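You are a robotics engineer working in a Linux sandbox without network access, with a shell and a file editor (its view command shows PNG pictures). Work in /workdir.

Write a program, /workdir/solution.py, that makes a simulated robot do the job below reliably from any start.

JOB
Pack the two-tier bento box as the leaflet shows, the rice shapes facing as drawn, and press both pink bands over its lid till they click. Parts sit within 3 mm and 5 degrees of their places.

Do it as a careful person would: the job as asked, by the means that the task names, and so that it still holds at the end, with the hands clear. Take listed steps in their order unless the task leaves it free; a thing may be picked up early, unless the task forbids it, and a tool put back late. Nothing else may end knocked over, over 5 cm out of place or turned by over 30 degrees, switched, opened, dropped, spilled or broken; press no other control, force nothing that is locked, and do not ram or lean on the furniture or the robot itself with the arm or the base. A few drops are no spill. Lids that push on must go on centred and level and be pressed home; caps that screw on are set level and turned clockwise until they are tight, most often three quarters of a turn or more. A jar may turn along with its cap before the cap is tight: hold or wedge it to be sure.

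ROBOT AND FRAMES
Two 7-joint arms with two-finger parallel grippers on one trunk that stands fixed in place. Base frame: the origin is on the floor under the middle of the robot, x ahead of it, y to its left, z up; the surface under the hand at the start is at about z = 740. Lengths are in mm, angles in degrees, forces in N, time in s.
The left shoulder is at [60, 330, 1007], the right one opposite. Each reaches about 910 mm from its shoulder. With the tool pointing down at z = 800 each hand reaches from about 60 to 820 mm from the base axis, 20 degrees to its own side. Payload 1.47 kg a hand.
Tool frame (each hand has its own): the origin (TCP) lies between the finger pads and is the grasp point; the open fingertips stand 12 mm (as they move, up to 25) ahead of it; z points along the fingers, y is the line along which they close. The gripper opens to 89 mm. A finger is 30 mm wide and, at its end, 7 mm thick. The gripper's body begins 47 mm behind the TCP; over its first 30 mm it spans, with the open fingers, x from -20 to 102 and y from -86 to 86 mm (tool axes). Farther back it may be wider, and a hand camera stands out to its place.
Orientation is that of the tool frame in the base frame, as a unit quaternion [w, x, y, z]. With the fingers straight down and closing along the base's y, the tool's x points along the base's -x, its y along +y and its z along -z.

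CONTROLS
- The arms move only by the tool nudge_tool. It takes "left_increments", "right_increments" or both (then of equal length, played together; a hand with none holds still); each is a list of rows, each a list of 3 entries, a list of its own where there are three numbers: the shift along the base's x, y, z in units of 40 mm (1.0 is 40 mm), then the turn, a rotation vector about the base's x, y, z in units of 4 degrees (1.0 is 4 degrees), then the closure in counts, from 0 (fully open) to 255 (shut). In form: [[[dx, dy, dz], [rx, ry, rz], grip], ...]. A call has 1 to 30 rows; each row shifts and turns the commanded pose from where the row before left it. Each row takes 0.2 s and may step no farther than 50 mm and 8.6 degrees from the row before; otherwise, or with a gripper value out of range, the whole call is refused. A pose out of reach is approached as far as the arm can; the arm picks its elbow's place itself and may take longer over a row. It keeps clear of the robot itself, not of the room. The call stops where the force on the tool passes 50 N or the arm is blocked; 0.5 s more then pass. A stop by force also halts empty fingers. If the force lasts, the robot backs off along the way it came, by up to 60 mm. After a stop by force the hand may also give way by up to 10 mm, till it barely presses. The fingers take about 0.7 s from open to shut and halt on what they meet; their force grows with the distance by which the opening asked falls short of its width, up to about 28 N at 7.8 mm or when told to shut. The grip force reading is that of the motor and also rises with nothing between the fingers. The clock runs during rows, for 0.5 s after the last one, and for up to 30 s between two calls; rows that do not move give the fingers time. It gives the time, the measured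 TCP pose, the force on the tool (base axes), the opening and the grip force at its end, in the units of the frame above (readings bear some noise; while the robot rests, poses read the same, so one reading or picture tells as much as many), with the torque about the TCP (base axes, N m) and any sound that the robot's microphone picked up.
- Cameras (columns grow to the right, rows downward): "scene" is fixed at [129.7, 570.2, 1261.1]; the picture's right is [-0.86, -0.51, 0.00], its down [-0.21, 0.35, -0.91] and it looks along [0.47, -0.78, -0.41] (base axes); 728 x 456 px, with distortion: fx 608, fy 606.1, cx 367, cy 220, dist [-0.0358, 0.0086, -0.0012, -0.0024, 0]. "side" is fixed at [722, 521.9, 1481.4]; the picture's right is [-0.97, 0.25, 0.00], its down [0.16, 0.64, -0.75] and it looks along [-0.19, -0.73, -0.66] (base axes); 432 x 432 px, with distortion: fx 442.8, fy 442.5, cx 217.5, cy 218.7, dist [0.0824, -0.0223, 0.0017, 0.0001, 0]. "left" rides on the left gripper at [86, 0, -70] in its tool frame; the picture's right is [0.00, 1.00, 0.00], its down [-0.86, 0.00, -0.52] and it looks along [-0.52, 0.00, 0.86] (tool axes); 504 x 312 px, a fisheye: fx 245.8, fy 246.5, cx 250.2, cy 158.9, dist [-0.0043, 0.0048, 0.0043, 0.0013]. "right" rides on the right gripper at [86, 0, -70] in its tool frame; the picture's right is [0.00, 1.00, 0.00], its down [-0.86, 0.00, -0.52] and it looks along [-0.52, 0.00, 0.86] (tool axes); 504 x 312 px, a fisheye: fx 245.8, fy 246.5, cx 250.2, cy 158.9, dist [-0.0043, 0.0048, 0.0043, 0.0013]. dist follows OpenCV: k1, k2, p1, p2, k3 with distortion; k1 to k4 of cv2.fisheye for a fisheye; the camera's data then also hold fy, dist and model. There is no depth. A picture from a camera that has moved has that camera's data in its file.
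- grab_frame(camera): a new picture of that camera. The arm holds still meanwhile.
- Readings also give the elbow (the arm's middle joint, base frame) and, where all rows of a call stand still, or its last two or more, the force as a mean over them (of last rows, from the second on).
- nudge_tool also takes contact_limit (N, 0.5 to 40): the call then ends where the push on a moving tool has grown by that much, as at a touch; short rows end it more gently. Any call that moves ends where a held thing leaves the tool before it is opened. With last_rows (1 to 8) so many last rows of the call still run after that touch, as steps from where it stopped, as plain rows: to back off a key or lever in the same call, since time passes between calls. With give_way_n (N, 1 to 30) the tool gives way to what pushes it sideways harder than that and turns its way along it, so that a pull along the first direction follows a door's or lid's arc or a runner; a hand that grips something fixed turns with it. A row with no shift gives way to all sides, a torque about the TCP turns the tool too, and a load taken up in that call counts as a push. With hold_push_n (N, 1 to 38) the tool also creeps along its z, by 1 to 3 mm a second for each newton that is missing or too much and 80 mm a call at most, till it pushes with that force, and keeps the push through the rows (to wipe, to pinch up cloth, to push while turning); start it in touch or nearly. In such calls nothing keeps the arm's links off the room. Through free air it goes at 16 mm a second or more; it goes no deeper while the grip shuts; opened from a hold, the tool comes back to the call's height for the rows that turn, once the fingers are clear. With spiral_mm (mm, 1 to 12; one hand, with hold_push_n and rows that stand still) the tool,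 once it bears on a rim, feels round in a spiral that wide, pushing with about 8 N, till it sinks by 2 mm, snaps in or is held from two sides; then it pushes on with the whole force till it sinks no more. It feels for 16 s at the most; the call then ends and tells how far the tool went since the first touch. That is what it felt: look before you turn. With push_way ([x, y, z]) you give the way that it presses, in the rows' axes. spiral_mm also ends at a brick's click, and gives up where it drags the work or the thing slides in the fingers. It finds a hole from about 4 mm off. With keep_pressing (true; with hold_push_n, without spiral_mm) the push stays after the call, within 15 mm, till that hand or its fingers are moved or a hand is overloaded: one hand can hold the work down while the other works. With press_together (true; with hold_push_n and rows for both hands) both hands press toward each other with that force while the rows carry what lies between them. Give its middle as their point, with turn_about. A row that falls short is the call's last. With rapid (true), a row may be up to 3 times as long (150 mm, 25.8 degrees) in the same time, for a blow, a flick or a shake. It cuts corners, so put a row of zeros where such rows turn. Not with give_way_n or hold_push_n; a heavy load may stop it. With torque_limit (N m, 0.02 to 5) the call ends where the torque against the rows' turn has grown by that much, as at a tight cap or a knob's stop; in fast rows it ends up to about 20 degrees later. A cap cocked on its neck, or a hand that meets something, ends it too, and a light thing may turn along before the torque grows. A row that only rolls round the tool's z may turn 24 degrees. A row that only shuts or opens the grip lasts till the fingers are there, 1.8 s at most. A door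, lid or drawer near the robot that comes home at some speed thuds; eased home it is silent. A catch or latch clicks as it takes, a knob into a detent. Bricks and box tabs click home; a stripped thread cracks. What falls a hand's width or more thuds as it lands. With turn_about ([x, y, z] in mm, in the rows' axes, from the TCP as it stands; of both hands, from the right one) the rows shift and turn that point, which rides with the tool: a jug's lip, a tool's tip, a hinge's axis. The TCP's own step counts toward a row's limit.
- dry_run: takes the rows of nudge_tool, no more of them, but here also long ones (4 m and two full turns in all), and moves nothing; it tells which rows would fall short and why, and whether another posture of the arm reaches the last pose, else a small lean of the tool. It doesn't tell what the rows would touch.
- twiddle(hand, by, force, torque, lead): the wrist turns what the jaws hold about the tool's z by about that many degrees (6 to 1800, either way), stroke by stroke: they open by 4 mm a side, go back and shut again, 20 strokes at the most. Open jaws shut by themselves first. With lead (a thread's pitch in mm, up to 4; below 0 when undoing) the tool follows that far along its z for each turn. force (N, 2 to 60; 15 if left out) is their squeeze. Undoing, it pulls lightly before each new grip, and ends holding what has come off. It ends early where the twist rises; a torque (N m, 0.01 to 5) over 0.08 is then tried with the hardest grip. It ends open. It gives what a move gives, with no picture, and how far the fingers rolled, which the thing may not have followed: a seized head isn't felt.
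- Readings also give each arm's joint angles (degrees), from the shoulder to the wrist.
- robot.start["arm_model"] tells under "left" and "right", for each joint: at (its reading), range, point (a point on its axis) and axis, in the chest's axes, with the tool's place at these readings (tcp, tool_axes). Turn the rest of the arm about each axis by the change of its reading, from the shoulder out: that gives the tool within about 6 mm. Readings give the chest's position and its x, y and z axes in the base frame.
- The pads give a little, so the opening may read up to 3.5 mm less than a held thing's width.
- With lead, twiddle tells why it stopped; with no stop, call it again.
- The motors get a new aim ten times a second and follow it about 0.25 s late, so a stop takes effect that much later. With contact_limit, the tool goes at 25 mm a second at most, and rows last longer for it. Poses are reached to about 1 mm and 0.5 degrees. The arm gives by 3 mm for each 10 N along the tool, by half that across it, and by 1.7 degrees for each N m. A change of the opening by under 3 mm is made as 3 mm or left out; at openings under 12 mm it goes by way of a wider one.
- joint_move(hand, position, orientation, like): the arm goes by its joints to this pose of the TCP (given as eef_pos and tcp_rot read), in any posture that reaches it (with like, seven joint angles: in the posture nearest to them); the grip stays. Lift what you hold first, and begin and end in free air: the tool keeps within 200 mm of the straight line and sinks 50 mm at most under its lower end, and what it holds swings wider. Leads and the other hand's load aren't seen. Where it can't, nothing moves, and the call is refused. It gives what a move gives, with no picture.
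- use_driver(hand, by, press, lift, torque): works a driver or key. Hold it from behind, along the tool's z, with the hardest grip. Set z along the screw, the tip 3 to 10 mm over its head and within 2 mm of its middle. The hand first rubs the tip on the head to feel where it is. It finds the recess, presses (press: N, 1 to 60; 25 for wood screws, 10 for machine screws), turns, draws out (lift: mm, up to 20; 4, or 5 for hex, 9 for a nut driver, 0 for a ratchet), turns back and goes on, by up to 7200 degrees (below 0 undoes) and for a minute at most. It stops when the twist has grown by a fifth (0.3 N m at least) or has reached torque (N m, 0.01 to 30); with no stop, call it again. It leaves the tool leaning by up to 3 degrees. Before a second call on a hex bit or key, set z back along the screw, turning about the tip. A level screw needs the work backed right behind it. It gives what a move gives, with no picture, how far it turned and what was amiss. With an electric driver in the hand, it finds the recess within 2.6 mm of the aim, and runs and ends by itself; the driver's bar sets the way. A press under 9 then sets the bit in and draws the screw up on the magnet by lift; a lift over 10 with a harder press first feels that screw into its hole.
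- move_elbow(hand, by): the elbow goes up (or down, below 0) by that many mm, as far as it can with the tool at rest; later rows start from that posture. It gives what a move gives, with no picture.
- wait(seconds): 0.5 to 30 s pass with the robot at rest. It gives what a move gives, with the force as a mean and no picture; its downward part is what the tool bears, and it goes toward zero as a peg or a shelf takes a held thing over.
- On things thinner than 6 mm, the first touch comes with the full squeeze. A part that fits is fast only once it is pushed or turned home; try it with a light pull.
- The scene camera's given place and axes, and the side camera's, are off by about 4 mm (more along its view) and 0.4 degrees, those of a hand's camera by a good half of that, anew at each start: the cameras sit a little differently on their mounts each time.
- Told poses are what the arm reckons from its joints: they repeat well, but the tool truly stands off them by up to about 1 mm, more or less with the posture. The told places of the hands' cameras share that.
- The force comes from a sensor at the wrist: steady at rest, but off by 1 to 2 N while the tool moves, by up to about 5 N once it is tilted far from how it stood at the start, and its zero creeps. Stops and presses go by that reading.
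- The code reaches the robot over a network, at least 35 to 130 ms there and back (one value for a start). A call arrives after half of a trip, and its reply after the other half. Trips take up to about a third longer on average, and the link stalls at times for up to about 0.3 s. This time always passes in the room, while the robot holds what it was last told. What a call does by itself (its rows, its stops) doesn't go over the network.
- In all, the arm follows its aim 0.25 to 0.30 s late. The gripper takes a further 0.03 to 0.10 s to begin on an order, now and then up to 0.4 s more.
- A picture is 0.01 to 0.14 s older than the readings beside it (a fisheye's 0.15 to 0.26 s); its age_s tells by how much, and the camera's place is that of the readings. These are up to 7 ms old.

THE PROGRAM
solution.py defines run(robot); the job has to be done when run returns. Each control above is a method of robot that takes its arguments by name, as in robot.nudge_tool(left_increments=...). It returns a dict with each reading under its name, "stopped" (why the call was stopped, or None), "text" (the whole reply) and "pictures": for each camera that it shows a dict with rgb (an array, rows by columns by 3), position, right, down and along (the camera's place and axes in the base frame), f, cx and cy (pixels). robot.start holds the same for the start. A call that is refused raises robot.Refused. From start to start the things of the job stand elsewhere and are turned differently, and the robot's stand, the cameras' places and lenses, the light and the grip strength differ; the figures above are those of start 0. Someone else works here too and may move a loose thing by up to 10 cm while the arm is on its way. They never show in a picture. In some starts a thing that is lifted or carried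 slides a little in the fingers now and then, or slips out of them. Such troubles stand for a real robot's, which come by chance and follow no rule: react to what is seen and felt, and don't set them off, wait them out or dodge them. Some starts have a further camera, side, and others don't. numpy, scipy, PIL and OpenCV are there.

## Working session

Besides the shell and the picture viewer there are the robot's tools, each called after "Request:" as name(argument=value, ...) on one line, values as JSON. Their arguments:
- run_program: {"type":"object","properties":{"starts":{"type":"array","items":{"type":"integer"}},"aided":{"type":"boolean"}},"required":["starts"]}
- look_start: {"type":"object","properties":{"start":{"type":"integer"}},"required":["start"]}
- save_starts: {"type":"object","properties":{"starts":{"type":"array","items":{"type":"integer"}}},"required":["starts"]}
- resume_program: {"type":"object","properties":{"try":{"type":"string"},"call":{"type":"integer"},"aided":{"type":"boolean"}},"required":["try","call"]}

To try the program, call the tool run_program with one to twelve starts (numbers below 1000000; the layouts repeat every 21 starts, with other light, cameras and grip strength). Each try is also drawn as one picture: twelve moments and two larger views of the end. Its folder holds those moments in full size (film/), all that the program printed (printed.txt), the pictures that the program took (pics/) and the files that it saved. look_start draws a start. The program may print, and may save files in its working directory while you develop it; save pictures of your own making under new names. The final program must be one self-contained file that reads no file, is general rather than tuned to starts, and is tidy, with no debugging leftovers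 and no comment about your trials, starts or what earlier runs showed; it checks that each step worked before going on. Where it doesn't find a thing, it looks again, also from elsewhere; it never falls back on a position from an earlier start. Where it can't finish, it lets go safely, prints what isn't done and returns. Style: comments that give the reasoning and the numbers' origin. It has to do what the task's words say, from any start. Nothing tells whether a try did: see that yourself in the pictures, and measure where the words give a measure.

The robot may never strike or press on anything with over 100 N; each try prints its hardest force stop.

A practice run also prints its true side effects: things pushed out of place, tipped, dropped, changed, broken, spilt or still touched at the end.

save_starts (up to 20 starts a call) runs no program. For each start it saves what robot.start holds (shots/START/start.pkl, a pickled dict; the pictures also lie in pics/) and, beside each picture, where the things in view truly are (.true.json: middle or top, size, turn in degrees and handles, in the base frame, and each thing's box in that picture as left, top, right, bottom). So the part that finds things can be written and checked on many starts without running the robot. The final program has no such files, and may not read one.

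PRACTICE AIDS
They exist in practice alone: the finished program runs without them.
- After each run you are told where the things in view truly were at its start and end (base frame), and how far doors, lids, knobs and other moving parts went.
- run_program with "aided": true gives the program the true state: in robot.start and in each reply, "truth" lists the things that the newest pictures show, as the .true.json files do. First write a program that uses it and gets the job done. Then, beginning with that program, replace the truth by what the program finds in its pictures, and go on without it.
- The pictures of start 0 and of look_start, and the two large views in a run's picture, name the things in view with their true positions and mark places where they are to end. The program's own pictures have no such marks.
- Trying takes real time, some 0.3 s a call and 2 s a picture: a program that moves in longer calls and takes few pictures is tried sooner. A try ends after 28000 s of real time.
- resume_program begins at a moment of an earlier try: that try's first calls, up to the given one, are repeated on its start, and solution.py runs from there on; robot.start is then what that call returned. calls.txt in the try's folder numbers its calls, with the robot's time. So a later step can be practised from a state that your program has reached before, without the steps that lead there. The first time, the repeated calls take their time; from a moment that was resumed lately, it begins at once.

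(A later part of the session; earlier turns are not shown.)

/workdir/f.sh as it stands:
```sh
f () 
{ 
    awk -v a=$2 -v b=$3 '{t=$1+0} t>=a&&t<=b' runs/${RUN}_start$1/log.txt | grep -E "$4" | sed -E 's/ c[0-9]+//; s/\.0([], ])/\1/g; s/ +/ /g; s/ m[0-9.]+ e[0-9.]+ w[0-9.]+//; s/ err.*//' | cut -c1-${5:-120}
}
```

```bash
cd /workdir; RUN=069; . ./f.sh; f 140 1290 1720 "." 190 | head -70
```

```text
1300s p128 locate lid 798.7,-208.7,740 y90.8 t0 m0.44 | true [798, -209, 760] y-89 t0
1300s p128 take right 792.8,-208.8,787.2 y-179.2 t15 [66 48 0 58]
1307s p129 SETBACK the lid has moved
1309s p129 == lid (0, 0, 45)
1349s p136 locate lid 759.3,-119.5,740 y90.7 t0 m0.40 | true [760, -119, 760] y-89 t0
1349s p136 take right 753.4,-119.6,787.2 y-179.3 t15 [66 48 0 58]
1365s p137 hover 760.1,-119,740 y90.7 t0 | true [760, -119, 760] y-89 t0
1367s p137 grip 47.9 27.5 [ 0.2 0.4 -0.2]
1370s p137 load 47.9 27.9 | true [760, -119, 760] y-89 t0
1384s p138 stack 337.7,-32.1,779 y-90.9 t0 | true [339, -32, 804] y89 t0
1384s p138 load 47.9 27.9 | true [375, -34, 868] y89 t0
1389s p138 .. nudge_tool stopped in row 4 (right hand): touch [([344, -32.3, 871.1], [-0.2, 0.7, -0.2])]
1389s p138 release 337.7,-32.2,824 y-90.8 t0.1 [-0.2 0.7 -0.2] 27.7
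1391s p138 weak 58 58.5 0.0
1395s p139 stack 337.7,-31.6,824 y-91.1 t0 | true [339, -32, 843] y89 t0
1395s p139 RESULT lid [0. 0.] -0,0,0 y-0 t0 true [0. 0.] y0 t0 z824.0
1395s p139 == band (-56, 0, -74)
1402s p141 locate band 516.7,-205.7,740 y91.3 t0 m0.59 
1402s p141 take right 516.7,-205.7,860 y-178.7 t0 [40 22 0 28]
1409s p142 hover 517.1,-205.8,739.6 y91.2 t0 
1411s p142 grip 22.1 27.5 [-0.2 0.5 -0.3]
1414s p142 load 22.1 27.7 
1424s p143 stack 338.4,-31.5,824 y-91 t0 | true [339, -32, 843] y89 t0
1424s p143 load 22.1 27.8 
1434s p143 .. nudge_tool stopped in row 1 (right hand): touch [([339.2, 24.6, 868.3], [-0.1, 0.6, -0.6])]
1447s p143 PRESS False [-0.6 -0.3 -1.1][-0. 0. 7.] [-0.5 0.5 -1.3][-3. -0. 16.] [-0.5 0.8 -1.6][-4. 1. 23.] [-0.5 0.6 -1.7][-6. 2. 29.] [-0.7 0.5 -2.7][-7. 2. 37.] [ 0. 0.4 -3.7][-9. 3. 42.]
1447s p143 release 339.9,25,749 y89 t0.3 [-1.3 0.5 -0.8] 27.7
1449s p143 weak 28 28 0.1
1454s p144 stack 338.7,-33,824 y-90.7 t0 | true [338, -33, 843] y89 t0
1460s p145 stack 337.8,-32.4,824 y-90.9 t0 | true [338, -33, 843] y89 t0
1464s p146 stack 337,-33.1,824 y-91.8 t0 | true [338, -33, 843] y89 t0
1464s p146 RESULT band None -0,0,0 y-0 t0 
1464s p146 SETBACK the band is not in its place
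1466s p146 == band (-56, 0, -74)
1570s p162 locate band 337.9,9.8,747.6 y90.3 t2.7 m0.40 
1570s p162 ROOM band
1570s p162 ASIDE band
1570s p162 ROOM band
1570s p162 SETBACK no hand can take the band
1576s p162 == band (-56, 0, -74)
1583s p164 locate band 541.8,-263,740 y68 t0 m0.69 
1583s p164 ROOM band
1583s p164 ASIDE band
1583s p164 take right 541.8,-263,860 y158 t0 [40 22 0 28]
1591s p165 hover 542.6,-263.7,739.6 y68.2 t0 
1593s p165 grip 22.1 28.2 [-0.4 0.6 -0.4]
1596s p165 load 22.1 28.1 
1604s p165 .. nudge_tool stopped in row 8 (right hand): touch [([400.4, -276.1, 859.2], [-0.4, 0.4, -0.2])]
1604s p165 release 400.3,-275.9,739.5 y89.9 t0.1 [-0.4 0.4 -0.2] 27.7
1606s p165 weak 28 28 0.1
1618s p167 locate band 400.3,-276.7,740 y90 t0 m0.55 
1618s p167 ROOM band
1618s p167 ASIDE band
1618s p167 take right 400.3,-276.7,860 y-180 t0 [40 22 0 28]
1628s p168 hover 400.8,-276.1,739.8 y90 t0 
1630s p168 grip 22.1 28 [-0.4 0.5 -0.2]
1633s p168 load 22.1 27.8 
1640s p168 .. nudge_tool stopped in row 8 (right hand): touch [([400.4, -276.7, 859.6], [-0.2, 0.3, -0.4])]
1640s p168 release 400.2,-276.3,740.1 y0.1 t0.1 [-0.2 0.3 -0.4] 28.2
1642s p168 weak 28 28 0.0
1654s p170 locate band 400.2,-276.2,740 y0.2 t0 m0.62 
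1654s p170 ROOM band
1654s p170 ASIDE band
1654s p170 take right 400.1,-276.2,860 y90.2 t0 [40 22 0 28]
1661s p171 hover 400,-276.4,739.8 y0.1 t0 
1663s p171 grip 22.1 27.5 [-0.4 0.4 -0.4]
1665s p171 load 22.1 27.7 
1670s p171 release 400.3,-275.7,739.7 y0.2 t0.2 [-0.2 0.6 0.1] 27.8
1672s p171 weak 28 28 0.0
1682s p173 locate band 400.7,-276,740 y0 t0 m0.63 
```

```bash
cd /workdir; OMP_NUM_THREADS=1 python rv.py 069_140 1.4 3 143 144 145 146 161 162; grep -h PRESS runs/069_*/log.txt | sed -E 's/ +/ /g' | cut -c1-260; cat src/e_arm.py | sed -n '/def press/,/^    def [a-oq-z]/p'; cat src/b_shapes.py | sed -n '60,181p'
```

```text
1541s c1008 p138 PRESS True [ 0. 0. -0.2][ 1. -0. 9.] [ 0. 0.3 -0.4][-0. -2. 18.] [-0.4 -1.3 -1.4][-1. -3. 24.] [-0.4 -1.3 -1.4][-1. -3. 24.]
1604s c1057 p143 PRESS True [-0.1 -0.4 -0.3][ 0. 0. 10.] [-0.3 0.3 -1.5][-2. 0. 17.] [-0.2 0.3 -1.5][-2. -1. 26.] [-0.3 0.1 -1.7][-3. -2. 33.] [ 0.1 0. -4. ][-4. -1. 38.] [ 0.2 0. -5.1][-3. -2. 44.] [ 0.2 0. -5.1][-3. -2. 44.]
1355s c948 p134 PRESS True [ 0.3 0.2 -0.2][-0. -1. 8.] [-0.1 0.1 -0.3][-1. -3. 16.] [-0.3 0.5 -0.8][-2. -3. 24.] [-0.1 -0.8 -1.9][-0. -2. -0.] [-0.2 -0.9 -1.9][-2. -4. 26.]
1409s c990 p139 PRESS True [ 0.1 0.1 -0.1][-0. -2. 8.] [ 0.1 -0.1 -0.3][-2. -2. 17.] [ 0.1 -0.3 -1. ][-0. -2. 2.] [ 0. -0.4 -1.1][-1. -4. 21.]
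1574s c1097 p155 PRESS True [ 0. -0.3 -0.2][1. 0. 8.] [-0.1 0.1 -0.4][-0. -2. 17.] [-0.1 1.3 -1. ][-1. -1. 24.] [ 0.2 -0.5 -1.8][-0. -0. 0.] [-0.6 -1.2 -1.7][-2. -4. 28.]
1631s c1139 p160 PRESS True [ 0.3 0.1 -0.2][-1. 0. 9.] [ 0.1 0.2 -0.3][-1. -1. 19.] [-0.3 -0.4 -1.4][-2. -2. 26.] [-0.3 -0.4 -1.4][-2. -2. 26.]
1330s c939 p124 PRESS True [ 0.3 -0.2 -0.3][-1. -1. 8.] [-0.1 0.2 -0.5][-1. -2. 16.] [ 0.1 -1.5 -1.5][-3. -4. 22.] [ 0.1 -1.5 -1.5][-3. -4. 22.]
1382s c980 p129 PRESS True [ 0.4 0.2 -0.2][-1. -2. 10.] [ 0.4 -0.7 -1.2][ 1. -3. 16.] [ 0.4 -0.7 -1.2][ 1. -3. 16.]
1458s c1028 p146 PRESS True [ 0.3 -0.2 -0.1][ 0. -0. 10.] [-0.2 0. -0.3][-0. -1. 18.] [ 0. -0.9 -1.5][-1. -4. 25.] [ 0. -0.9 -1.5][-1. -4. 25.]
1521s c1077 p151 PRESS True [ 0.2 0.3 -1.1][1. 0. 9.] [ 0.2 0.4 -1.1][-0. 0. 19.] [ 0.2 0.8 -1.4][-1. 2. 26.] [ 0.1 1.1 -1.7][-0. 3. 31.] [ 0.1 1. -2.5][-3. 5. 39.] [-0.1 -0.5 -2.2][ 1. -0. -2.] [ 0. -0.1 -3.6][-2. 4. 41.]
1447s c1029 p143 PRESS False [-0.6 -0.3 -1.1][-0. 0. 7.] [-0.5 0.5 -1.3][-3. -0. 16.] [-0.5 0.8 -1.6][-4. 1. 23.] [-0.5 0.6 -1.7][-6. 2. 29.] [-0.7 0.5 -2.7][-7. 2. 37.] [ 0. 0.4 -3.7][-9. 3. 42.] [ 0. 0.4 -3.7][-9. 3. 42.]
1972s c1430 p207 PRESS True [ 0.1 0.2 -0.3][-1. -0. 9.] [-0.5 -0.5 -1.1][-1. -0. 3.] [-0.5 -0.6 -1.1][-2. -2. 12.]
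2030s c1475 p212 PRESS True [ 0.2 0.1 -0.1][-2. -0. 10.] [ 0.2 0.8 -0.3][-3. -2. 20.] [-0.2 -0.1 -1.5][-4. -0. 25.] [-0.2 -0.1 -1.5][-4. -0. 25.]
1436s c1029 p161 PRESS True [-0.1 -0.3 -0.2][-0. -0. 8.] [ 0. 0.1 -0.3][-2. -2. 17.] [-0.3 -0.3 -1.4][-3. -4. 24.] [-0.3 -0.3 -1.4][-3. -4. 24.]
1484s c1067 p166 PRESS True [-0.2 0.4 -0.2][-1. 0. 9.] [-0.1 -0.1 -1.1][-2. -0. 16.] [-0.1 -0.1 -1.1][-2. -0. 16.]
1506s c1041 p145 PRESS True [ 0. -0.2 -0.2][-0. 1. 8.] [-0.1 -0.3 -0.3][-0. 0. 16.] [ 0.1 -0.6 -1.4][ 1. -2. 2.] [ 0.1 -0.9 -1.4][-1. -4. 21.]
1563s c1085 p150 PRESS True [-0.1 0.1 -0.1][0. 0. 9.] [ 0.2 0.5 -0.2][-1. -1. 19.] [-0.1 0. -1.2][-1. -2. 25.] [-0.1 0. -1.2][-1. -2. 25.]
2000s c1378 p226 PRESS True [ 0. -0.1 -0.1][-1. -1. 8.] [-0.3 0. -0.2][-1. -2. 16.] [-0.2 0.4 -0.4][-2. -2. 23.] [-0.2 0.1 -1.7][ 0. -1. -1.] [-0.2 0. -1.7][-3. -3. 25.]
3172s c2263 p325 PRESS True [-0.1 0.2 -0.1][ 1. -3. 9.] [ 0.1 0. -0.2][ 0. -4. 17.] [-0.2 -0.1 -0.4][ 0. -5. 24.] [ 0.2 -0.4 -1.2][ 3. -2. 1.] [ 0.2 -0.5 -1.3][-0. -4. 26.]
3223s c2300 p330 PRESS True [-0.1 -0.3 -0.2][ 0. -3. 10.] [ 0.4 -0.8 -1. ][ 3. -4. 4.] [ 0.4 -0.8 -1. ][ 1. -4. 13.]
1475s c1014 p148 PRESS True [ 0.3 0.1 -0.2][-0. 0. 8.] [ 0.1 0.1 -0.3][-1. -1. 16.] [ 0.8 -0.6 -1.3][-0. -2. 22.] [ 0.8 -0.6 -1.3][-0. -2. 22.]
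1529s c1054 p153 PRESS True [-0.1 0. -0.2][-1. -1. 12.] [ 0.1 -0.2 -0.9][ 1. -2. 3.] [ 0.1 -0.2 -0.9][-1. -3. 14.]
    def press(self):
        """Presses down by about 3 N more with each step until something clicks, eases off again
        and returns whether it did. Under load the arm sags outward by a third of the way that it
        is told down, so each step makes up for that and steers back over the spot."""
        start, spot, self.clicked = self.aim, self.tool[:2, 3], False
        inward = unit(SHOULDER[self.side][:2] - spot)
        for _ in range(20):
            way = np.r_[.8 * inward + .7 * (spot - self.tool[:2, 3]), -2.5]
            self.aim = shift(*way) @ self.aim
            self.nudge([(way, np.zeros(3))])
            # Catches take up to about 35 N.
            if self.clicked or self.force[2] > 41:
                break
        # A band sinks by 1.4 mm as it catches; from where it was the hand would lift the box.
        self.move(shift(z=-1.4 * self.clicked) @ start, 5)
        return self.clicked

    def settle(self):
        self.solids = solids or [piece for _, piece in looks]
        self.bounds = np.array([(piece.min(0), piece.max(0)) for piece in self.solids])
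        self.corners = np.vstack(self.solids)
        self.skin = np.vstack([skin(piece, step) for piece in self.solids])
        self.height = self.corners[:, 2].max()
        self.middle = np.array([0, 0, self.height / 2])
        self.radius = np.linalg.norm(self.corners[:, :2], axis=1).max()
        self.symmetries = [turn(z=yaw) for yaw in range(0, 360, repeat or 15)]
        self.upside_down = shift(z=self.height) @ OVER


RICE_LEVELS = [(0, 2.5), (1, .7), (3, 0), (23, 0), (25.2, .8), (26.2, 2.5)]
# The leaflet leans back by 30 degrees, and others stand in line with it. The origin is its
# lower right corner.
LEAFLETS = np.array([(x, y, z) for y in (0, 900) for x, z in ((0, 0), (150, 260), (170, 0))], float)

SHAPES = {
    'leaflets': Shape([], 0, 360, [LEAFLETS], step=7),
    # The window sill, with its origin on the floor at the wall.
    'sill': Shape([], 0, 360, [slab(250, 31, (999, 1033), x=250, y=31)], step=7),
    # The nearest of other people's things: a flat foot with a handle in its middle.
    'plunger': Shape([('pink', lathe([(19, 0), (19, 10)]))], 8, 0,
                     [lathe([(23, 0), (23, 10)]), lathe([(9, 10), (9, 112)])], step=3),
    'tray': Shape([('slate', slab(160, 87, (0, 9), 14))], 9, 180, step=4),
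    'box': Shape([('red', slab(83.2, 45, (44,), 3))], 44, 180,
                 walls(0, 45) + [slab(11, 54, (1, 8), x=55 * s) for s in (-1, 1)]),
    'tier': Shape([('red', slab(83.2, 45, (50,), 3))], 50, 180, walls(6, 51) + [slab(82, 43, (0, 6))]),
    'lid': Shape([('red', slab(23.5, 6.7, (15, 36.3), 1.5)), ('lacquer', slab(87, 48, (11.5,), 6.5))], 30, 180,
                 [slab(24, 7, (14, 39)), slab(87, 48, (0, 15))]),
    'band': Shape([('pink', slab(11, 53, (92, 100)))]
                  + [('pink', slab(11, 2, (0, 92), y=51 * s)) for s in (-1, 1)], 96, 180, sides=[FLAT]),
    'divider': Shape([('green', slab(2, 43.5, (0, 33)))], 28, 180, sides=[FLAT]),
    'divider top': Shape([('light', slab(2, 43.5, (33,)))], 33, 180, [slab(2, 43.5, (0, 33))]),
    'rack': Shape([], 0, 180, [slab(85, 32, (0, 8)), slab(85, 32, (8, 17))]),
    # Two lobes and a tip; the tip points along -y.
    'heart': Shape([('rose', prism([(10.3 * s, 8.3, 12), (0, -15.7, 4.7)], RICE_LEVELS)) for s in (-1, 1)],
                   16, 360, sides=[LYING @ turn(z=roll) for roll in (-50.6, 50.6, 180)]),
    # The origin is under its red dot, and one corner points along +y.
    'triangle': Shape([('white', prism([(-14.2, -8.2, 8.5), (14.2, -8.2, 8.5), (0, 16.4, 8.5)], RICE_LEVELS))],
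                      16, 120, sides=[LYING]),
    # Against the table, the cup's pale rim hardly shows.
    'cup': Shape([('orange', lathe([(14.7, 0), (19.6, 20)]))], 15, 0, [lathe([(14.7, 0), (20.2, 20)])], [turn(x=75)]),
    'roll': Shape([('yellow', lathe([(16.5, 0), (17.6, 1.2), (17.6, 24.6), (16.5, 25.8)]))], 16, 0, sides=[LYING]),
    'pot': Shape([('blue', lathe([(14.7, 18), (14.7, 27), (13.7, 28)])), ('sauce', lathe([(12.5, 0), (12.5, 18)]))],
                 22, 0, sides=[turn(x=82)]),
    'fish cake': Shape([('white', lathe([(16, 0), (16.9, 1), (16.9, 19), (16, 20)]))], 15, 0, sides=[LYING]),
    'tomato': Shape([('tomato', ball(12.9, 12))], 13, 0),
    'meatball': Shape([('brown', ball(13.2, 12.3))], 13, 0),
}
# Against the tier's red lining only the cup's bright rim stands out.
PACKED_CUP = Shape([('rim', lathe([(20.2, 20)]))], 20, 0, SHAPES['cup'].solids)
# The box has a front, though it looks the same from behind. A divider is also the same upside down.
SHAPES['box'].symmetries = [np.eye(4)]
SHAPES['divider'].symmetries += [shift(z=33) @ turn(x=180), shift(z=33) @ turn(y=180)]
BALLS = ('tomato', 'meatball')
# These have the same outline either way up.
SLICES = ('heart', 'triangle', 'roll', 'fish cake')
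FOOD = ('cup', 'pot') + SLICES + BALLS


class Thing:
    def __init__(self, kind, pose):
        self.kind, self.shape, self.pose = kind, SHAPES[kind], pose
        self.score = 0.0
        # Pictures taken since it last moved.
        self.pictures = []
        # The carries that were begun on it where it stands.
        self.tried = []
        # How often no hand could take it, and how often it was found off its place in the box.
        self.passed_over = self.corrected = 0
        # Whether it was found in the same place twice running.
        self.steady = False
        # Whether it has gone missing, and the poses at which it may have left the hand.
        self.missing, self.traces = False, []
        # Whether it has ever fallen, so that it may be any way up and on top of anything.
        self.fallen = False
        # Whether it may not be down on its seat.
        self.unseated = False
        # What has been packed into it, by steps.
        self.contents = {}
        self.skinned = None, None

    @property
    def skin(self):
        """Points all over it, and their lowest and highest coordinates."""
        if self.skinned[0] is not self.pose:
            points = carry(self.pose, self.shape.skin)
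            self.skinned = self.pose, (points, points.min(0), points.max(0))
        return self.skinned[1]

    @property
    def middle(self):
        return carry(self.pose, self.shape.middle)


# ---------------------------------------------------------------------------------- the gripper

def tip_ahead(opening):
    """How far the fingertips stand ahead of the TCP: the fingers swing on 55 mm links."""
    return np.sqrt(55 ** 2 - (opening / 2 - 8.93) ** 2) - 29.94


@lru_cache(maxsize=None)
def hand_boxes(opening):
    """Low and high corners of boxes round the gripper, in the tool frame, as the other hand's
    camera shows it. The first eight are the fingers and their links."""
    pad, tip = opening / 2, tip_ahead(opening)
    finger = [((-15.5, pad, tip - 40), (15.5, pad + 7, tip)),
              ((-8, pad, tip - 42), (8, pad + 13.2, tip - 7.5)),
              ((-15, pad, tip - 64), (15, pad + 17, tip - 40)),
              ((-8, pad, -90), (8, 55 + .36 * opening, tip - 50))]
    mirrored = [((x0, -y1, z0), (x1, -y0, z1)) for (x0, y0, z0), (x1, y1, z1) in finger]
    body = [((-25, -53, -100), (31, 53, -47)), ((-38, -55, -180), (38, 55, -100)),
            ((-40, -40, -303), (40, 40, -180)), ((-57, -17, -123), (-30, 17, -80))]
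    camera = [((73, -15, -101), (112, 15, -63)), ((30, -6, -128), (85, 6, -85))]
    return np.array(finger + mirrored + body + camera)


def box_corners(boxes):
    pick = np.array(list(itertools.product((0, 1), repeat=3)))
    return boxes[:, pick, np.arange(3)]
```

View /workdir/v/a.png

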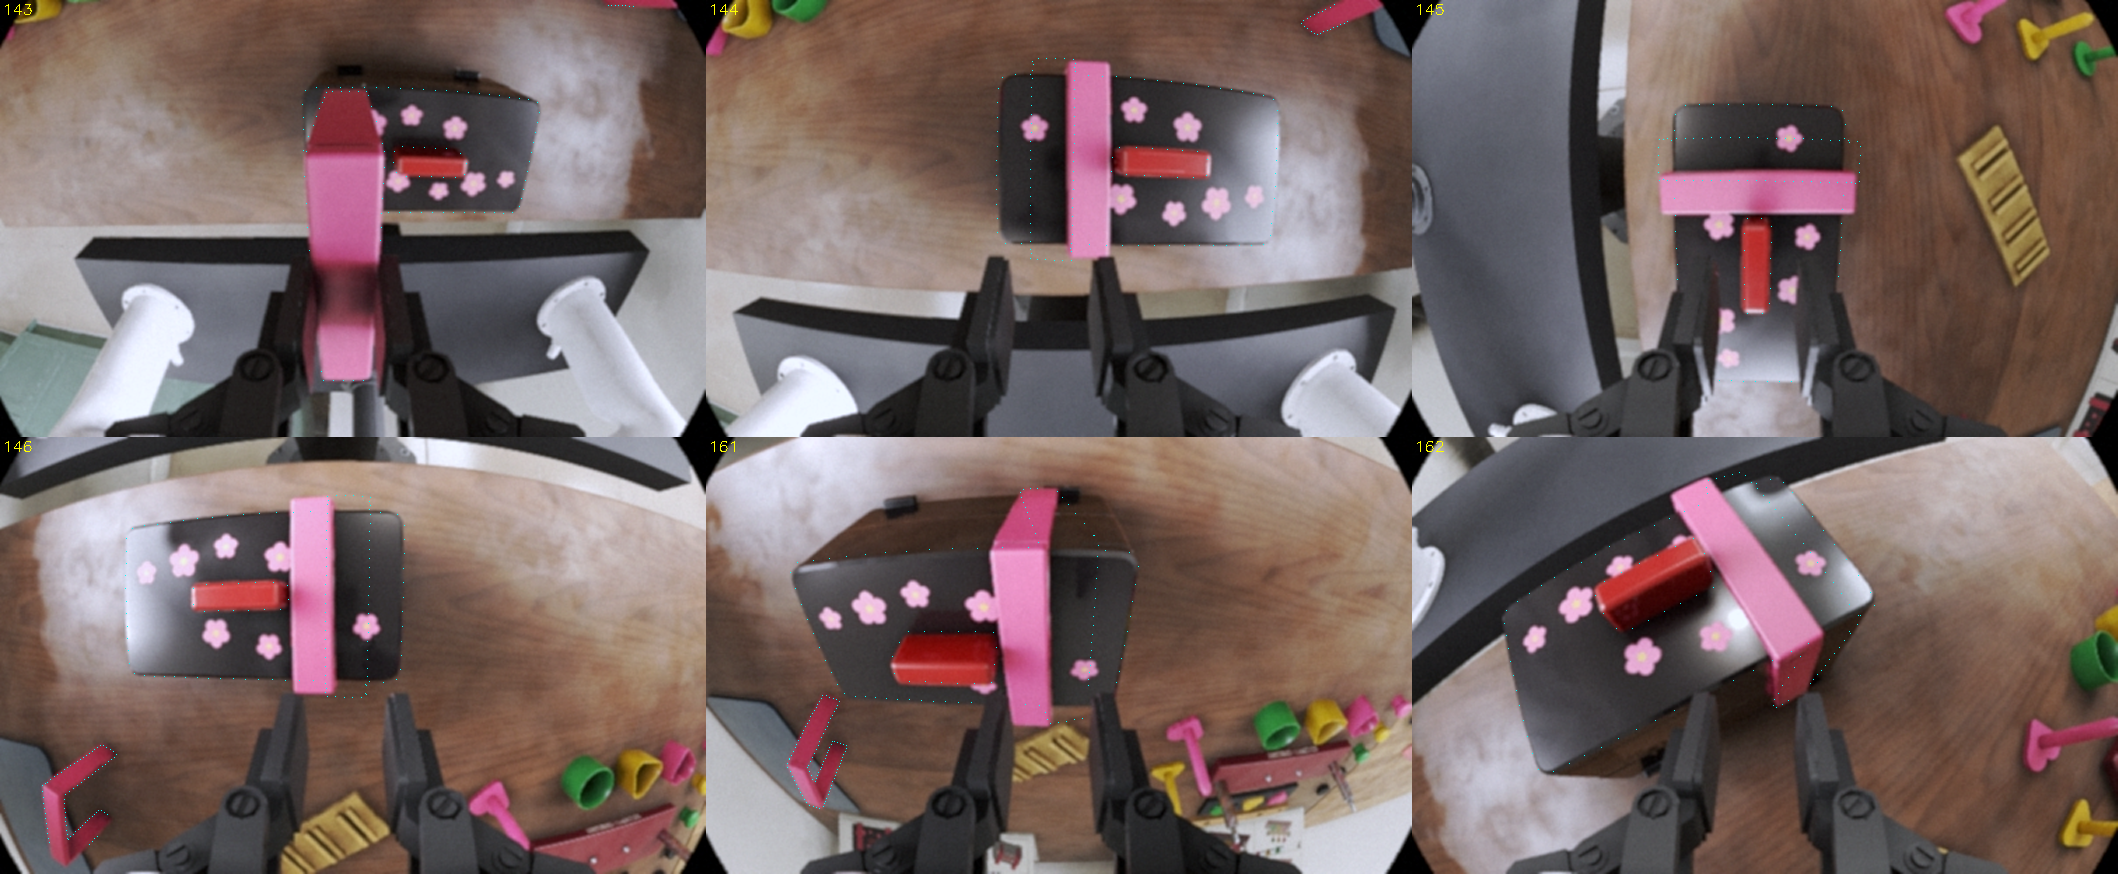

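```bash
cd /workdir; cat src/z_dev.py; sed -n '1005,1040p' runs/069_start140/calls.txt | cut -c1-260
```

```text
# ---- dev hooks
import time as _t, traceback as _tb, pickle as _pk
_K={'bento box':'box','bento lid':'lid','cherry tomato':'tomato','green divider':'divider','heart onigiri':'heart','meatball':'meatball','omelette roll':'roll','orange food cup':'cup','triangle onigiri':'triangle','upper bento tier':'tier','fish cake':'fish cake'}
def _kind(n): return _K.get(n) or ('band' if 'band' in n else 'pot' if 'pot' in n or 'sauce' in n else n)
_S={'t':0,'truth':[],'n':0,'calls':0}
_L=open('log.txt','w')
def _log(*a): print(f"{_S['t']:.0f}s c{_S['calls']} p{_S['n']}",*a,file=_L,flush=True)
def _f(p): return f"{p[0,3]:.1f},{p[1,3]:.1f},{p[2,3]:.1f} y{yaw_of(p):.1f} t{tilt_of(p):.1f}"
def _tru(th):
    c=[t for t in _S['truth'] or [] if _kind(t['name'])==th.kind]
    if not c: return None
    m=th.middle if th.kind!='triangle' else carry(th.pose,np.array([0,4.1,13]))
    t=min(c,key=lambda t:np.linalg.norm(t['centre']-m)); return t
def _ts(th):
    t=_tru(th)
    if not t: return ''
    e=th.middle-t['centre']
    return f"| true {t['centre']} y{t['yaw']} t{t['tilt']} err {e.round(1)}"+(f" dy{wrap(yaw_of(th.pose)-t['yaw'],th.shape.repeat):.1f}" if th.shape.repeat else '')
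class _R:
    def __init__(s,r): s.r=r;s.start=r.start;s.Refused=r.Refused
    def __getattr__(s,n):
        def g(**k):
            r=getattr(s.r,n)(**k);_S['calls']+=1;_S['t']=r.get('time_s',_S['t'])
            if n=='grab_frame': _S['n']+=1;_S['truth']=r.get('truth')
            if r.get('stopped') or r.get('heard'): _log('   ..',n,(r.get('stopped') or '').replace('; the commanded pose now lies on the row\'s line, as far along as the tool got','').replace('the force on the tool changed by as much as was asked','touch'),r.get('heard') or '',[ (r[h+'_eef_pos'],r[h+'_wrist_force']) for h in('left','right') if h+'_increments' in k or k.get('hand')==h])
            return r
        return g
def _wrap(cls,name,pre=None,post=None):
    o=getattr(cls,name)
    def w(*a,**k):
        if pre: pre(*a,**k)
        r=o(*a,**k)
        if post: post(r,*a,**k)
        return r
    setattr(cls,name,w)
_fit=fit
def fit(*a,**k):
    r=_fit(*a,**k);_S['fit']=r;return r
def _m(): r=_S['fit'];return f"m{r.merit:.2f} e{r.edges:.2f} w{r.weakest:.2f}"
_fr=[]
def _frame(r,h): _fr.append({k:v for k,v in r.items() if k!='rgb'}|{'side':h.side,'joints':h.joints,'left':h.world.left,'n':_S['n'],'truth':_S['truth'],'mount':h.mount,'white':h.white,'things':[(t.kind,t.pose) for t in h.world.things],'wall':h.world.wall})
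_wrap(Hand,'frame',post=_frame)
_wrap(World,'explain',post=lambda r,*a:_S.__setitem__('ex',r))
_wrap(Job,'survey',post=lambda r,j:_log('survey wall',j.world.wall,'leaf',j.world.things[0].pose[:2,3],' '.join(f"{t.kind}:{t.score:.2f}" for t in j.world.things[1:])))
_wrap(Job,'pack',pre=lambda j,s:_log('==',s.kind,s.place))
_wrap(Job,'locate',post=lambda r,j,t:_log(' locate',t.kind,_f(t.pose),f"m{_S['ex'].merit:.2f}",_ts(t)))
_wrap(Job,'set_aside',pre=lambda j,t,*a:_log(' ASIDE',t.kind))
_wrap(Job,'make_room',pre=lambda j,t,*a:_log(' ROOM',t.kind))
_wrap(Job,'take',pre=lambda j,c:_log(' take',c.hand.side,_f(c.thing.pose@inverse(c.held)@DOWN),np.array(c.jaws)))
_wrap(Hand,'grasp',pre=lambda h,t,*a:_log('  hover',_f(t.pose),_m(),_ts(t)),post=lambda r,h,*a:_log('  grip',h.opening,h.squeeze,h.force))
_wrap(Job,'check_load',pre=lambda j:j.hand.load and _S.get('ln')!=_S['n'] and (_S.__setitem__('ln',_S['n']) or _log('  load',j.hand.opening,j.hand.squeeze,_ts(j.hand.load) if j.plan.release is not None else '')))
def _press(h,o=Hand.press):
    n=h.nudge;t=[];p=h.tool[:3,3].copy()
    def w(*a,**k): r=n(*a,**k);t.append(f"{h.tool[:3,3]-p}{h.force.round()}");return r
    h.nudge=w;r=o(h);del h.nudge;_log('  PRESS',r,*t[1::2][-6:],t[-2]);return r
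Hand.press=_press
_wrap(Hand,'shut',post=lambda r,h,w:h.squeeze<1.2 and w!=24 and _log('  weak',w,h.opening,h.squeeze))
_wrap(Job,'measure_stack',post=lambda r,j,h,p:_log('  stack','' if r else 'MOVED',_f(h.pose),_m(),_ts(h)))
_wrap(Job,'let_go',pre=lambda j,*a:_log('  release',_f(j.hand.tool@j.hand.held),j.hand.force,j.hand.squeeze))
def _err(r,j,s,h,t):
    a,b=_tru(h),_tru(t);x=''
    if a and b: x=f"true {(turn(z=-yaw_of(h.pose))[:3,:3]@(np.array(b['centre'])-a['centre']-(t.kind=='triangle')*4.1*turn(z=b['yaw'])[:3,1]))[:2]-s.place[:2]} y{b['yaw']-a['yaw']} t{b['tilt']} z{b['foot_top_z'][0]}"
    _log('  RESULT',t.kind,r,_f(inverse(h.pose@shift(*s.place))@t.pose),_m() if t.kind not in BALLS else f"mo{_S['mo'][-1]:.2f}",x)
_wrap(Job,'inspect',post=lambda r,j,s,h,*a:_err(r,j,s,h,j.done[s]))
_wrap(Job,'press_home',post=lambda r,j,t:_log(' FEEL',t.kind,r,_ts(t)))
_wrap(Job,'is_reversed',post=lambda r,j,t,w:_log(' REVERSED',t.kind,r,np.round(_S.pop('face',[]),3).tolist(),_ts(t)))
_mo=mottle
def mottle(*a): r=_mo(*a);_S['mo']=[r];return r
def _rec(f):
    def g(*a): r=f(*a);_S.setdefault('face',[]).append(r);return r
    return g
rings,roughness=_rec(rings),_rec(roughness)
_wrap(Job,'point_at',post=lambda r,j,t,*a:_log('  point',t.kind,j.hand.side,j.hand.opening,_f(r[1]@DOWN)))
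_wrap(Job,'lift_ball',pre=lambda j,s,h,a:_log(' LIFT',s.kind,a))
_wrap(Job,'drag',pre=lambda j,t,g:_log(' DRAG',t.kind))
_o=Setback.__init__
def _sb(s,*a): _o(s,*a);_log(' SETBACK',a[0][:60],_m() if 'fit' in _S else '')
Setback.__init__=_sb
np.set_printoptions(precision=1,suppress=True,linewidth=200)
def _gl(r,h,j):
    d=h.joints-j;e=np.linalg.norm((forward(h.side,h.joints)[1]-forward(h.side,j)[1])[0,0]);g=h.arm_gap(forward(h.side,h.joints)[1])[0]
    if e>50 or g<0 or distance(h.tool,h.aim)>4: _log('  drift',d,f"elbow {e:.0f} gap {g:.0f} off {distance(h.tool,h.aim):.1f}")
_wrap(Hand,'glide',post=_gl)
_run=run
DRILL=None
def _drop(j,lean,h):
    H=j.hand;t=H.load;x,y,_=j.world.clear_places(t,(450,-200),np.eye(4))[0]
    j.plan.step=None
    for yaw in range(0,360,45):
        g=shift(x,y,TABLE+h)@turn(z=yaw)@turn(*lean)@inverse(H.held)
        if H.route(g): H.travel(g);break
    t.traces.insert(0,t.pose);w=j.plan.jaws;H.open(w.wide);H.shut(w.grip);_log(' FORCED',t.kind)
    try: j.recover()
    except Setback: pass
def _drill(robot):
    j=Job(robot);j.persist(j.survey);j.persist(j.bring_box);box=j.stack[0];rng=np.random.default_rng(int(abs(j.hands[0].mount[0,3])*1e3))
    for what in DRILL:
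        kind=what.rstrip('!');s=next(s for s in STEPS if s.kind==kind);s=s._replace(holder='box',place=(*s.place[:2],s.place[2]+{'box':0,'tier':39,'lid':84}[s.holder]));_log('==',what)
        try:
            if what[-1]=='!':
                t=j.world.of(kind)[0];t.fallen=True;j.is_reversed=lambda *a:j.__dict__.pop('is_reversed') and True
            else:
                j.persist(j.fetch,s,box);_drop(j,(0,25) if kind in('divider','band') else 50*unit(rng.normal(size=2)),25 if kind=='divider' else 60)
            def get():
                j.resume_carry()
                if not j.hand.load: j.fetch(s,box)
            j.persist(get);t=j.plan.thing;j.persist(lambda:j.hand.load and j.put_down(j.plan.origin));t.fallen=False;t.passed_over=9
            j.picture_of(t.middle,200);_log(' DRILL',kind,_ts(t))
        except Setback: _log(' DRILL FAILED',kind)
    j.persist(j.finish)
def run(robot):
    t0=_t.time()
    import threading,os,sys
    def bark():
        _log('WATCHDOG',''.join(_tb.format_stack(sys._current_frames()[me]))[-1500:]);_pk.dump(_fr,open('frames.pkl','wb'));os._exit(1)
    me=threading.get_ident();dog=threading.Timer(4200,bark);dog.daemon=True;dog.start()
    try: (_drill if DRILL else _run)(_R(robot))
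    except Exception: _log(_tb.format_exc()[-900:]);print('CRASH',_tb.format_exc()[-100:])
    dog.cancel();_pk.dump(_fr,open('frames.pkl','wb'))
    print(f"end {_S['t']:.0f}s calls {_S['calls']} pics {_S['n']} real {_t.time()-t0:.0f}")
1005 1412.5 s nudge_tool
1006 1413.9 s nudge_tool
1007 1416.7 s nudge_tool
1008 1417.5 s joint_move
1009 1422.3 s nudge_tool
1010 1423.2 s joint_move
1011 1424.2 s wait
1012 1424.3 s grab_frame
1013 1425.2 s nudge_tool
1014 1426.4 s nudge_tool
1015 1433.0 s nudge_tool
1016 1434.2 s nudge_tool
1017 1435.0 s nudge_tool
1018 1435.9 s nudge_tool
1019 1436.7 s nudge_tool
1020 1437.5 s nudge_tool
1021 1438.3 s nudge_tool
1022 1439.1 s nudge_tool
1023 1439.9 s nudge_tool
1024 1440.7 s nudge_tool
1025 1441.5 s nudge_tool
1026 1442.3 s nudge_tool
1027 1443.2 s nudge_tool
1028 1444.0 s nudge_tool
1029 1446.8 s nudge_tool
1030 1447.8 s nudge_tool
1031 1448.8 s wait
1032 1450.8 s nudge_tool
1033 1451.9 s nudge_tool
1034 1453.4 s joint_move
1035 1454.5 s wait
1036 1454.5 s grab_frame
1037 1458.6 s joint_move
1038 1459.7 s wait
1039 1459.7 s grab_frame
1040 1461.7 s joint_move
```

```bash
cd /workdir; cat src/f_grasps.py
```

```text
# --------------------------------------------------------------------------------------- grasps

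# Openings: on the way in, where the pads touch, as asked for to hold, and to let go. Hard parts
# get the full grip. Food gives by 1 to 2 N a millimetre and dents from 7 N on, so it is squeezed
# by 2 to 3 mm.
Jaws = namedtuple('Jaws', 'wide width grip loose')
# pose: the tool in the thing's frame. packs: whether the thing can be put in its place with it.
Grasp = namedtuple('Grasp', 'pose jaws cost packs')
# The hand stands this far off before it takes a thing and after it has let go.
HOVER = 55.0
# The fingers point down by at least this much: leaning by over 63 degrees, the wrist is among the parts.
STEEPEST = -.45


def grasps(tip, ways, jaws, leans, packs=True, eases=((0, 0),), cost=0.0):
    """Grasps with the fingertips at a point of the thing. Way 0 closes along its y. The hand may
    lean about the closing line, a lean over 0 raising the camera. An ease moves the tips aside
    and up."""
    back = -tip_ahead(jaws.width)
    return [Grasp(shift(*tip) @ turn(z=way) @ shift(z=up) @ turn(y=lean) @ DOWN @ shift(aside, 0, back),
                  jaws, cost + (lean / 30) ** 2 + abs(aside) / 7 + up / 4, packs)
            for way in ways for lean in leans for aside, up in eases]


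def fetching(tip, ways, jaws, ups=(0, 4, 8), cost=0.0):
    """Grasps for getting a thing out of a tight or far place, onto the open table."""
    return grasps(tip, ways, jaws, (0, -15, 15, -24, 24, -33, 33, -45, 45, 57), False,
                  list(itertools.product((0, -6, 6), ups)), cost)


def laid(side, lying):
    """Grasps that were given for a thing on its side, in the thing's own frame."""
    return [grasp._replace(pose=inverse(side) @ grasp.pose, packs=False) for grasp in lying]


def round_grasps(kind, level, jaws, ups):
    """Fetching grasps for a round part: as it stands, with the tips at a level, and as it lies,
    with the tips 6 mm under its axis."""
    side, = SHAPES[kind].sides
    lying = fetching(carry(side, (level + 4) * UP) - 6 * UP, (90, 270), jaws, (0, 2), cost=1)
    return fetching(level * UP, (0,), jaws, ups) + laid(side, lying)


def rice_grasps(kind):
    """A rice shape is packed with the pads at its front and back. Its sides are nowhere so
    slanted that the pads would slip, so it can be fetched any way round."""
    shape, result = SHAPES[kind], []
    for way in range(0, shape.repeat, 15):
        points = carry(turn(z=-way), shape.corners)
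        low, high = points[:, 1].min(), points[:, 1].max()
        # Along the pads, the contacts are where the two outermost parts face each other.
        ends = [points[np.abs(points[:, 1] - end) < .3, 0].mean() for end in (low, high)]
        tip = carry(turn(z=way), np.array([np.mean(ends), (low + high) / 2, 10]))
        jaws = Jaws(*high - low + np.array([13, 0, -2.2, 6.4]))
        result += fetching(tip, (way,), jaws, cost=abs(ends[0] - ends[1]) / 15)
        if way == 0:
            result += grasps(tip, (0, 180), jaws, (0, -15, 15))
    return result


def lying_grasps(kind):
    """Grasps from above for a slice that lies where the hand cannot lean: by its flat faces, and
    by its widest part if it is a rice shape."""
    shape, result = SHAPES[kind], []
    for side, way in itertools.product(shape.sides, (0, 90) if shape.repeat else (0,)):
        points = carry(turn(z=-way) @ side, shape.corners)
        low, high = points[:, 1].min(), points[:, 1].max()
        level = min(points[np.abs(points[:, 1] - end) < .3, 2].mean() for end in (low, high))
        tip = carry(turn(z=way), np.array([points[:, 0].mean(), (low + high) / 2, level - 4]))
        jaws = Jaws(*high - low + np.array([13, 0, -2.2, 6.4]))
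        result += laid(side, fetching(tip, (way, way + 180), jaws, (0, 3) if way else (0, 5, 10), cost=2))
    return result


def upturned(kind, standing):
    """A part's fetching grasps, for when it is upside down."""
    return laid(SHAPES[kind].upside_down, [grasp for grasp in standing if not grasp.packs])


def wall_grasps(rim, side=1):
    """The box or the tier is pinched by the middle of a wall, 15 mm deep."""
    jaws, leans = Jaws(22, 4, 0, 14), (0, -15, 15, -25, 25)
    return (grasps((0, 46 * side, rim - 15), (0, 180), jaws, leans)
            + grasps((85 * side, 0, rim - 15), (90, 270), jaws, leans, cost=.5))


def flat_grasps(level, way, jaws, leans):
    """Grasps of a divider that lies flat, with the fingers' lower corners so far from its foot."""
    corners = [carry(turn(z=way) @ turn(y=lean), np.array([15.5, 0, 0])) for lean in leans]
    return [grasp for lean, corner in zip(leans, corners)
            for grasp in laid(FLAT, grasps((level, 0, -2) - corner, (way,), jaws, (lean,)))]


def ball_grasps(chord, width):
    """Only when a ball is held above its middle do the fingers fit into the tier."""
    return (grasps((0, 0, 16.5), (0,), Jaws(38, width - 2, chord, chord + 3.2), (0,))
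            + fetching((0, 0, 8), (0,), Jaws(38, width, width - 2.5, 34), (0, 2)))


GRASPS = {
    'box': wall_grasps(45) + wall_grasps(45, -1),
    'tier': wall_grasps(51),
    'lid': grasps((0, 0, 25), (90,), Jaws(66, 48, 0, 58), (0, -15, 15, -25, 25, -35, 35))
    + grasps((0, 0, 25), (0,), Jaws(32, 14, 0, 24), (0, -15, 15, -25, 25)),
    # The tips must not stand out under the band's 8 mm bar, or they would land on the lid. One
    # that lies is taken by a leg, so far from the bar that the leaning finger passes over it.
    'band': grasps((0, 0, 95), (90,), Jaws(40, 22, 0, 28), (0,))
    + fetching((0, 0, 90), (90,), Jaws(40, 22, 0, 32), (0,))
    + [grasp for y in (-51, 51)
       for grasp in laid(FLAT, grasps((56, y, 3), (0, 180), Jaws(24, 4, 0, 16), (0, 20, -33, 33, 42)))],
    # A divider that lies flat is taken by its ends, with the fingers' corners down on the table,
    # and stood up by leaning the hand over. Taken by its long edges, it can only be laid elsewhere.
    'divider': grasps((0, 0, 22), (90,), Jaws(17, 4, 0, 12), (0, -15, 15, -25, 25, -45, 45), eases=((0, 0), (0, 3)))
    + flat_grasps(25, 0, Jaws(OPEN, 87, 0, OPEN), (52, 56))
    + flat_grasps(16.5, 90, Jaws(45, 33, 0, 42), (0, 20, 45)),
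    'heart': rice_grasps('heart'),
    'triangle': rice_grasps('triangle'),
    # There is no room for fingers beside a cup in the tier, so it is packed from within: the
    # leaning fingers dip one corner in and spread.
    'cup': grasps((0, 0, 14), (0,), Jaws(14, 21.5, 24, 14), (36, 49), eases=((15, 0),), cost=-3)
    + round_grasps('cup', 11, Jaws(52, 39, 37.5, 47), (0, 3)),
    'roll': grasps((0, 0, 19.5), (0,), Jaws(47, 35.3, 33, 37.5), (0,))
    + round_grasps('roll', 11, Jaws(47, 35.3, 33, 42), (0, 4, 8)),
    'pot': grasps((0, 0, 21), (0,), Jaws(42, 29.4, 27.5, 32), (0,))
    + round_grasps('pot', 16, Jaws(42, 29.4, 27.5, 36), (0, 4)),
    'fish cake': grasps((0, 0, 13), (0,), Jaws(46, 33.8, 31, 36), (0,))
    + round_grasps('fish cake', 8, Jaws(46, 33.8, 31, 41), (0, 3, 6)),
    'tomato': ball_grasps(21, 25.8),
    'meatball': ball_grasps(21.6, 26.4),
}
GRASPS.update({kind: GRASPS[kind] + upturned(kind, GRASPS[kind]) + lying_grasps(kind) for kind in SLICES})
GRASPS['cup'] += upturned('cup', fetching(11.5 * UP, (90, 270), Jaws(52, 34.5, 32.5, 46), (0,)))
GRASPS['pot'] += upturned('pot', fetching(18 * UP, (90, 270), Jaws(42, 26, 22.5, 36), (0, 4)))

# What the leaflet shows, in its order. Places are in the holder's frame: x along it to the
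# right, y to the back. The tier's compartments are too narrow for the fingers' outer bosses, so
# some food is let go from a small drop, or tilted with its inner edge down and the hand leaning
# away from the wall. A tilted part slides inward as it rights itself, so it is let go farther out.
# A cup follows the leaning fingers a little as they leave it.
Step = namedtuple('Step', 'kind holder place drop tilt aside', defaults=(1.0, 0, (0, 0)))
STEPS = [
    Step('divider', 'box', (-28.3, 0, 4), 0), Step('divider', 'box', (28.3, 0, 4), 0),
    Step('heart', 'box', (-57, 0, 4)), Step('triangle', 'box', (0, 0, 4)), Step('heart', 'box', (57, 0, 4)),
    Step('tier', 'box', (0, 0, 39), 0),
    Step('divider', 'tier', (-28.3, 0, 10), 0), Step('divider', 'tier', (28.3, 0, 10), 0),
    Step('cup', 'tier', (-57, 21.5, 10), aside=(-.7, .5)), Step('cup', 'tier', (-57, -21.5, 10), aside=(-.7, -.5)),
    Step('meatball', 'tier', (-56.7, 21.5, 14)), Step('tomato', 'tier', (-56.7, -21.5, 14)),
    Step('roll', 'tier', (0, 21.5, 10), 7.5), Step('roll', 'tier', (0, -21.5, 10), 7.5),
    Step('fish cake', 'tier', (57, -21, 10), 1, 20, (0, -2.7)), Step('pot', 'tier', (57, 21, 10), 3.5, 13, (0, .8)),
    Step('lid', 'tier', (0, 0, 45), 0),
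    Step('band', 'lid', (-56, 0, -74), 0), Step('band', 'lid', (56, 0, -74), 0),
]
TIER, = (step for step in STEPS if step.kind == 'tier')
CUP_OF = {step: STEPS[i - 2] for i, step in enumerate(STEPS) if step.kind in BALLS}
# Points on top of the hard parts at which the fingertips feel whether they are down.
FEEL = {'divider': [(0, -18, 33), (0, 18, 33)], 'tier': [(-72, -46, 51), (72, 46, 51)],
        'lid': [(-68, -32, 15), (68, 32, 15)], 'band': [(0, 0, 100)]}
# Ways of setting the shut fingertips on a point; only for want of room do they stand aside.
TOUCHES = [touch for aside in (0, -7, 7) for touch in
           grasps((0, 0, 0), range(0, 360, 90), Jaws(0, 0, 0, 0), (0,), eases=((aside, 0),), cost=abs(aside))]
# The jaws get into the compartment of the cups at an opening of 21 mm, with 2.6 mm to spare.
DIPS = grasps((0, 0, 16.5), (90, 270), Jaws(21, 21, 21, 21), (0,))


def releases(step):
    """The poses, in the holder's frame, at which a step's part may be let go."""
    x, y, z = step.place
    shape = SHAPES[step.kind]
    inner_edge = (x, y - np.sign(y) * shape.radius, z)
    pose = about(inner_edge, turn(x=np.sign(y) * step.tilt)) @ shift(x, y, z)
    pose = shift(*step.aside, step.drop) @ pose
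    return [pose @ turn(z=yaw) for yaw in range(0, 360, shape.repeat or (180 if step.tilt else 90))]


def difficulty(hand, tool, opening, closed, thing, tight):
    """What speaks against a hand coming in to a pose and closing there. The boxes round the hand are a little
    generous, so a gap of just under nothing may do, but under the tight one it costs much."""
    if tool[2, 2] > STEEPEST:
        return np.inf
    gap = 8.0
    for by, width in (0, opening), (0, closed), (12, opening), (30, opening), (HOVER, opening):
        gap = min(gap, hand.gap(backed_off(tool, by), width, thing, gap))
        if gap < -.7:
            return np.inf
    hemmed = all(any(hand.gap(shift(*by * way) @ backed_off(tool, HOVER), opening, thing, 8) < 8 for by in (35, 70))
                 for way in (UP, -tool[:3, 2]))
    low = hand.posture(tool)
    high = low and hand.posture(backed_off(tool, HOVER), low[0])
    cost = (8 - gap) / 4 + 3 * max(tight - gap, 0) + 3 * hemmed + tilt_of(tool @ DOWN) / 40
    return low[1] + cost if high else np.inf


class Carry:
    """How a hand takes a thing and where it lets it go. held: the thing in the tool's frame.
    choice: which of the goals it goes to. goal: the thing's pose on release, which may differ from
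    that by a symmetry. If it is packed: the step, and release, the goal in the holder's frame."""

    def __init__(self, hand, thing, jaws, held=None, choice=None, goal=None):
        self.hand, self.thing, self.jaws, self.held, self.choice, self.goal = hand, thing, jaws, held, choice, goal
        self.step = self.release = None
        # Where the thing came from, and how often it was offered to its place.
        self.origin, self.offers = None, 0


def is_like(held, other):
    """Whether two grips come from the same side, to 18 degrees, and close along the same line, to 37."""
    return held[2, :3] @ other[2, :3] > .95 and abs(held[1, :3] @ other[1, :3]) > .8


def plan_carry(hands, thing, goals, packing):
    """The easiest Carry to one of the goals, or None. hands and goals come with a cost each. A
    grip like one that has failed before costs more. For what has fallen into a tight place,
    the jaws may come in with only 2.5 mm to spare on each side."""
    best, lowest = None, np.inf
    usable = [grasp for grasp in GRASPS[thing.kind] if grasp.packs == packing or not (packing or thing.kind in FOOD)]
    usable += [grasp._replace(jaws=grasp.jaws._replace(wide=grasp.jaws.width + 5), cost=grasp.cost + 4)
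               for grasp in usable if thing.fallen and grasp.jaws.wide > grasp.jaws.width]
    ups, extras = np.array([goal[2] for goal, _ in goals]), np.array([extra for _, extra in goals], float)
    for grasp, (hand, cost) in itertools.product(sorted(usable, key=lambda grasp: grasp.cost), hands):
        cost, choices = cost + grasp.cost, np.flatnonzero(ups @ grasp.pose[:, 2] < STEEPEST)
        if cost + extras[choices].min(initial=np.inf) + 1 >= lowest:
            continue
        helds = [inverse(symmetry @ grasp.pose) for symmetry in thing.shape.symmetries]
        takes = [difficulty(hand, thing.pose @ inverse(held), *grasp.jaws[:2], thing, 2)
                 + 2 * sum(tried.hand is hand and is_like(tried.held, held) for tried in thing.tried)
                 for held in helds]
        cost, held, widest = cost + min(takes), helds[np.argmin(takes)], max(grasp.jaws.grip, grasp.jaws.loose)
        for choice in choices:
            tool, total = goals[choice][0] @ grasp.pose, cost + extras[choice]
            if total + tilt_of(tool @ DOWN) / 40 < lowest:
                total += difficulty(hand, tool, widest, grasp.jaws.width, thing, 0 if packing else 2)
                if total < lowest:
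                    best, lowest = Carry(hand, thing, grasp.jaws, held, choice, tool @ held), total
    return best
```

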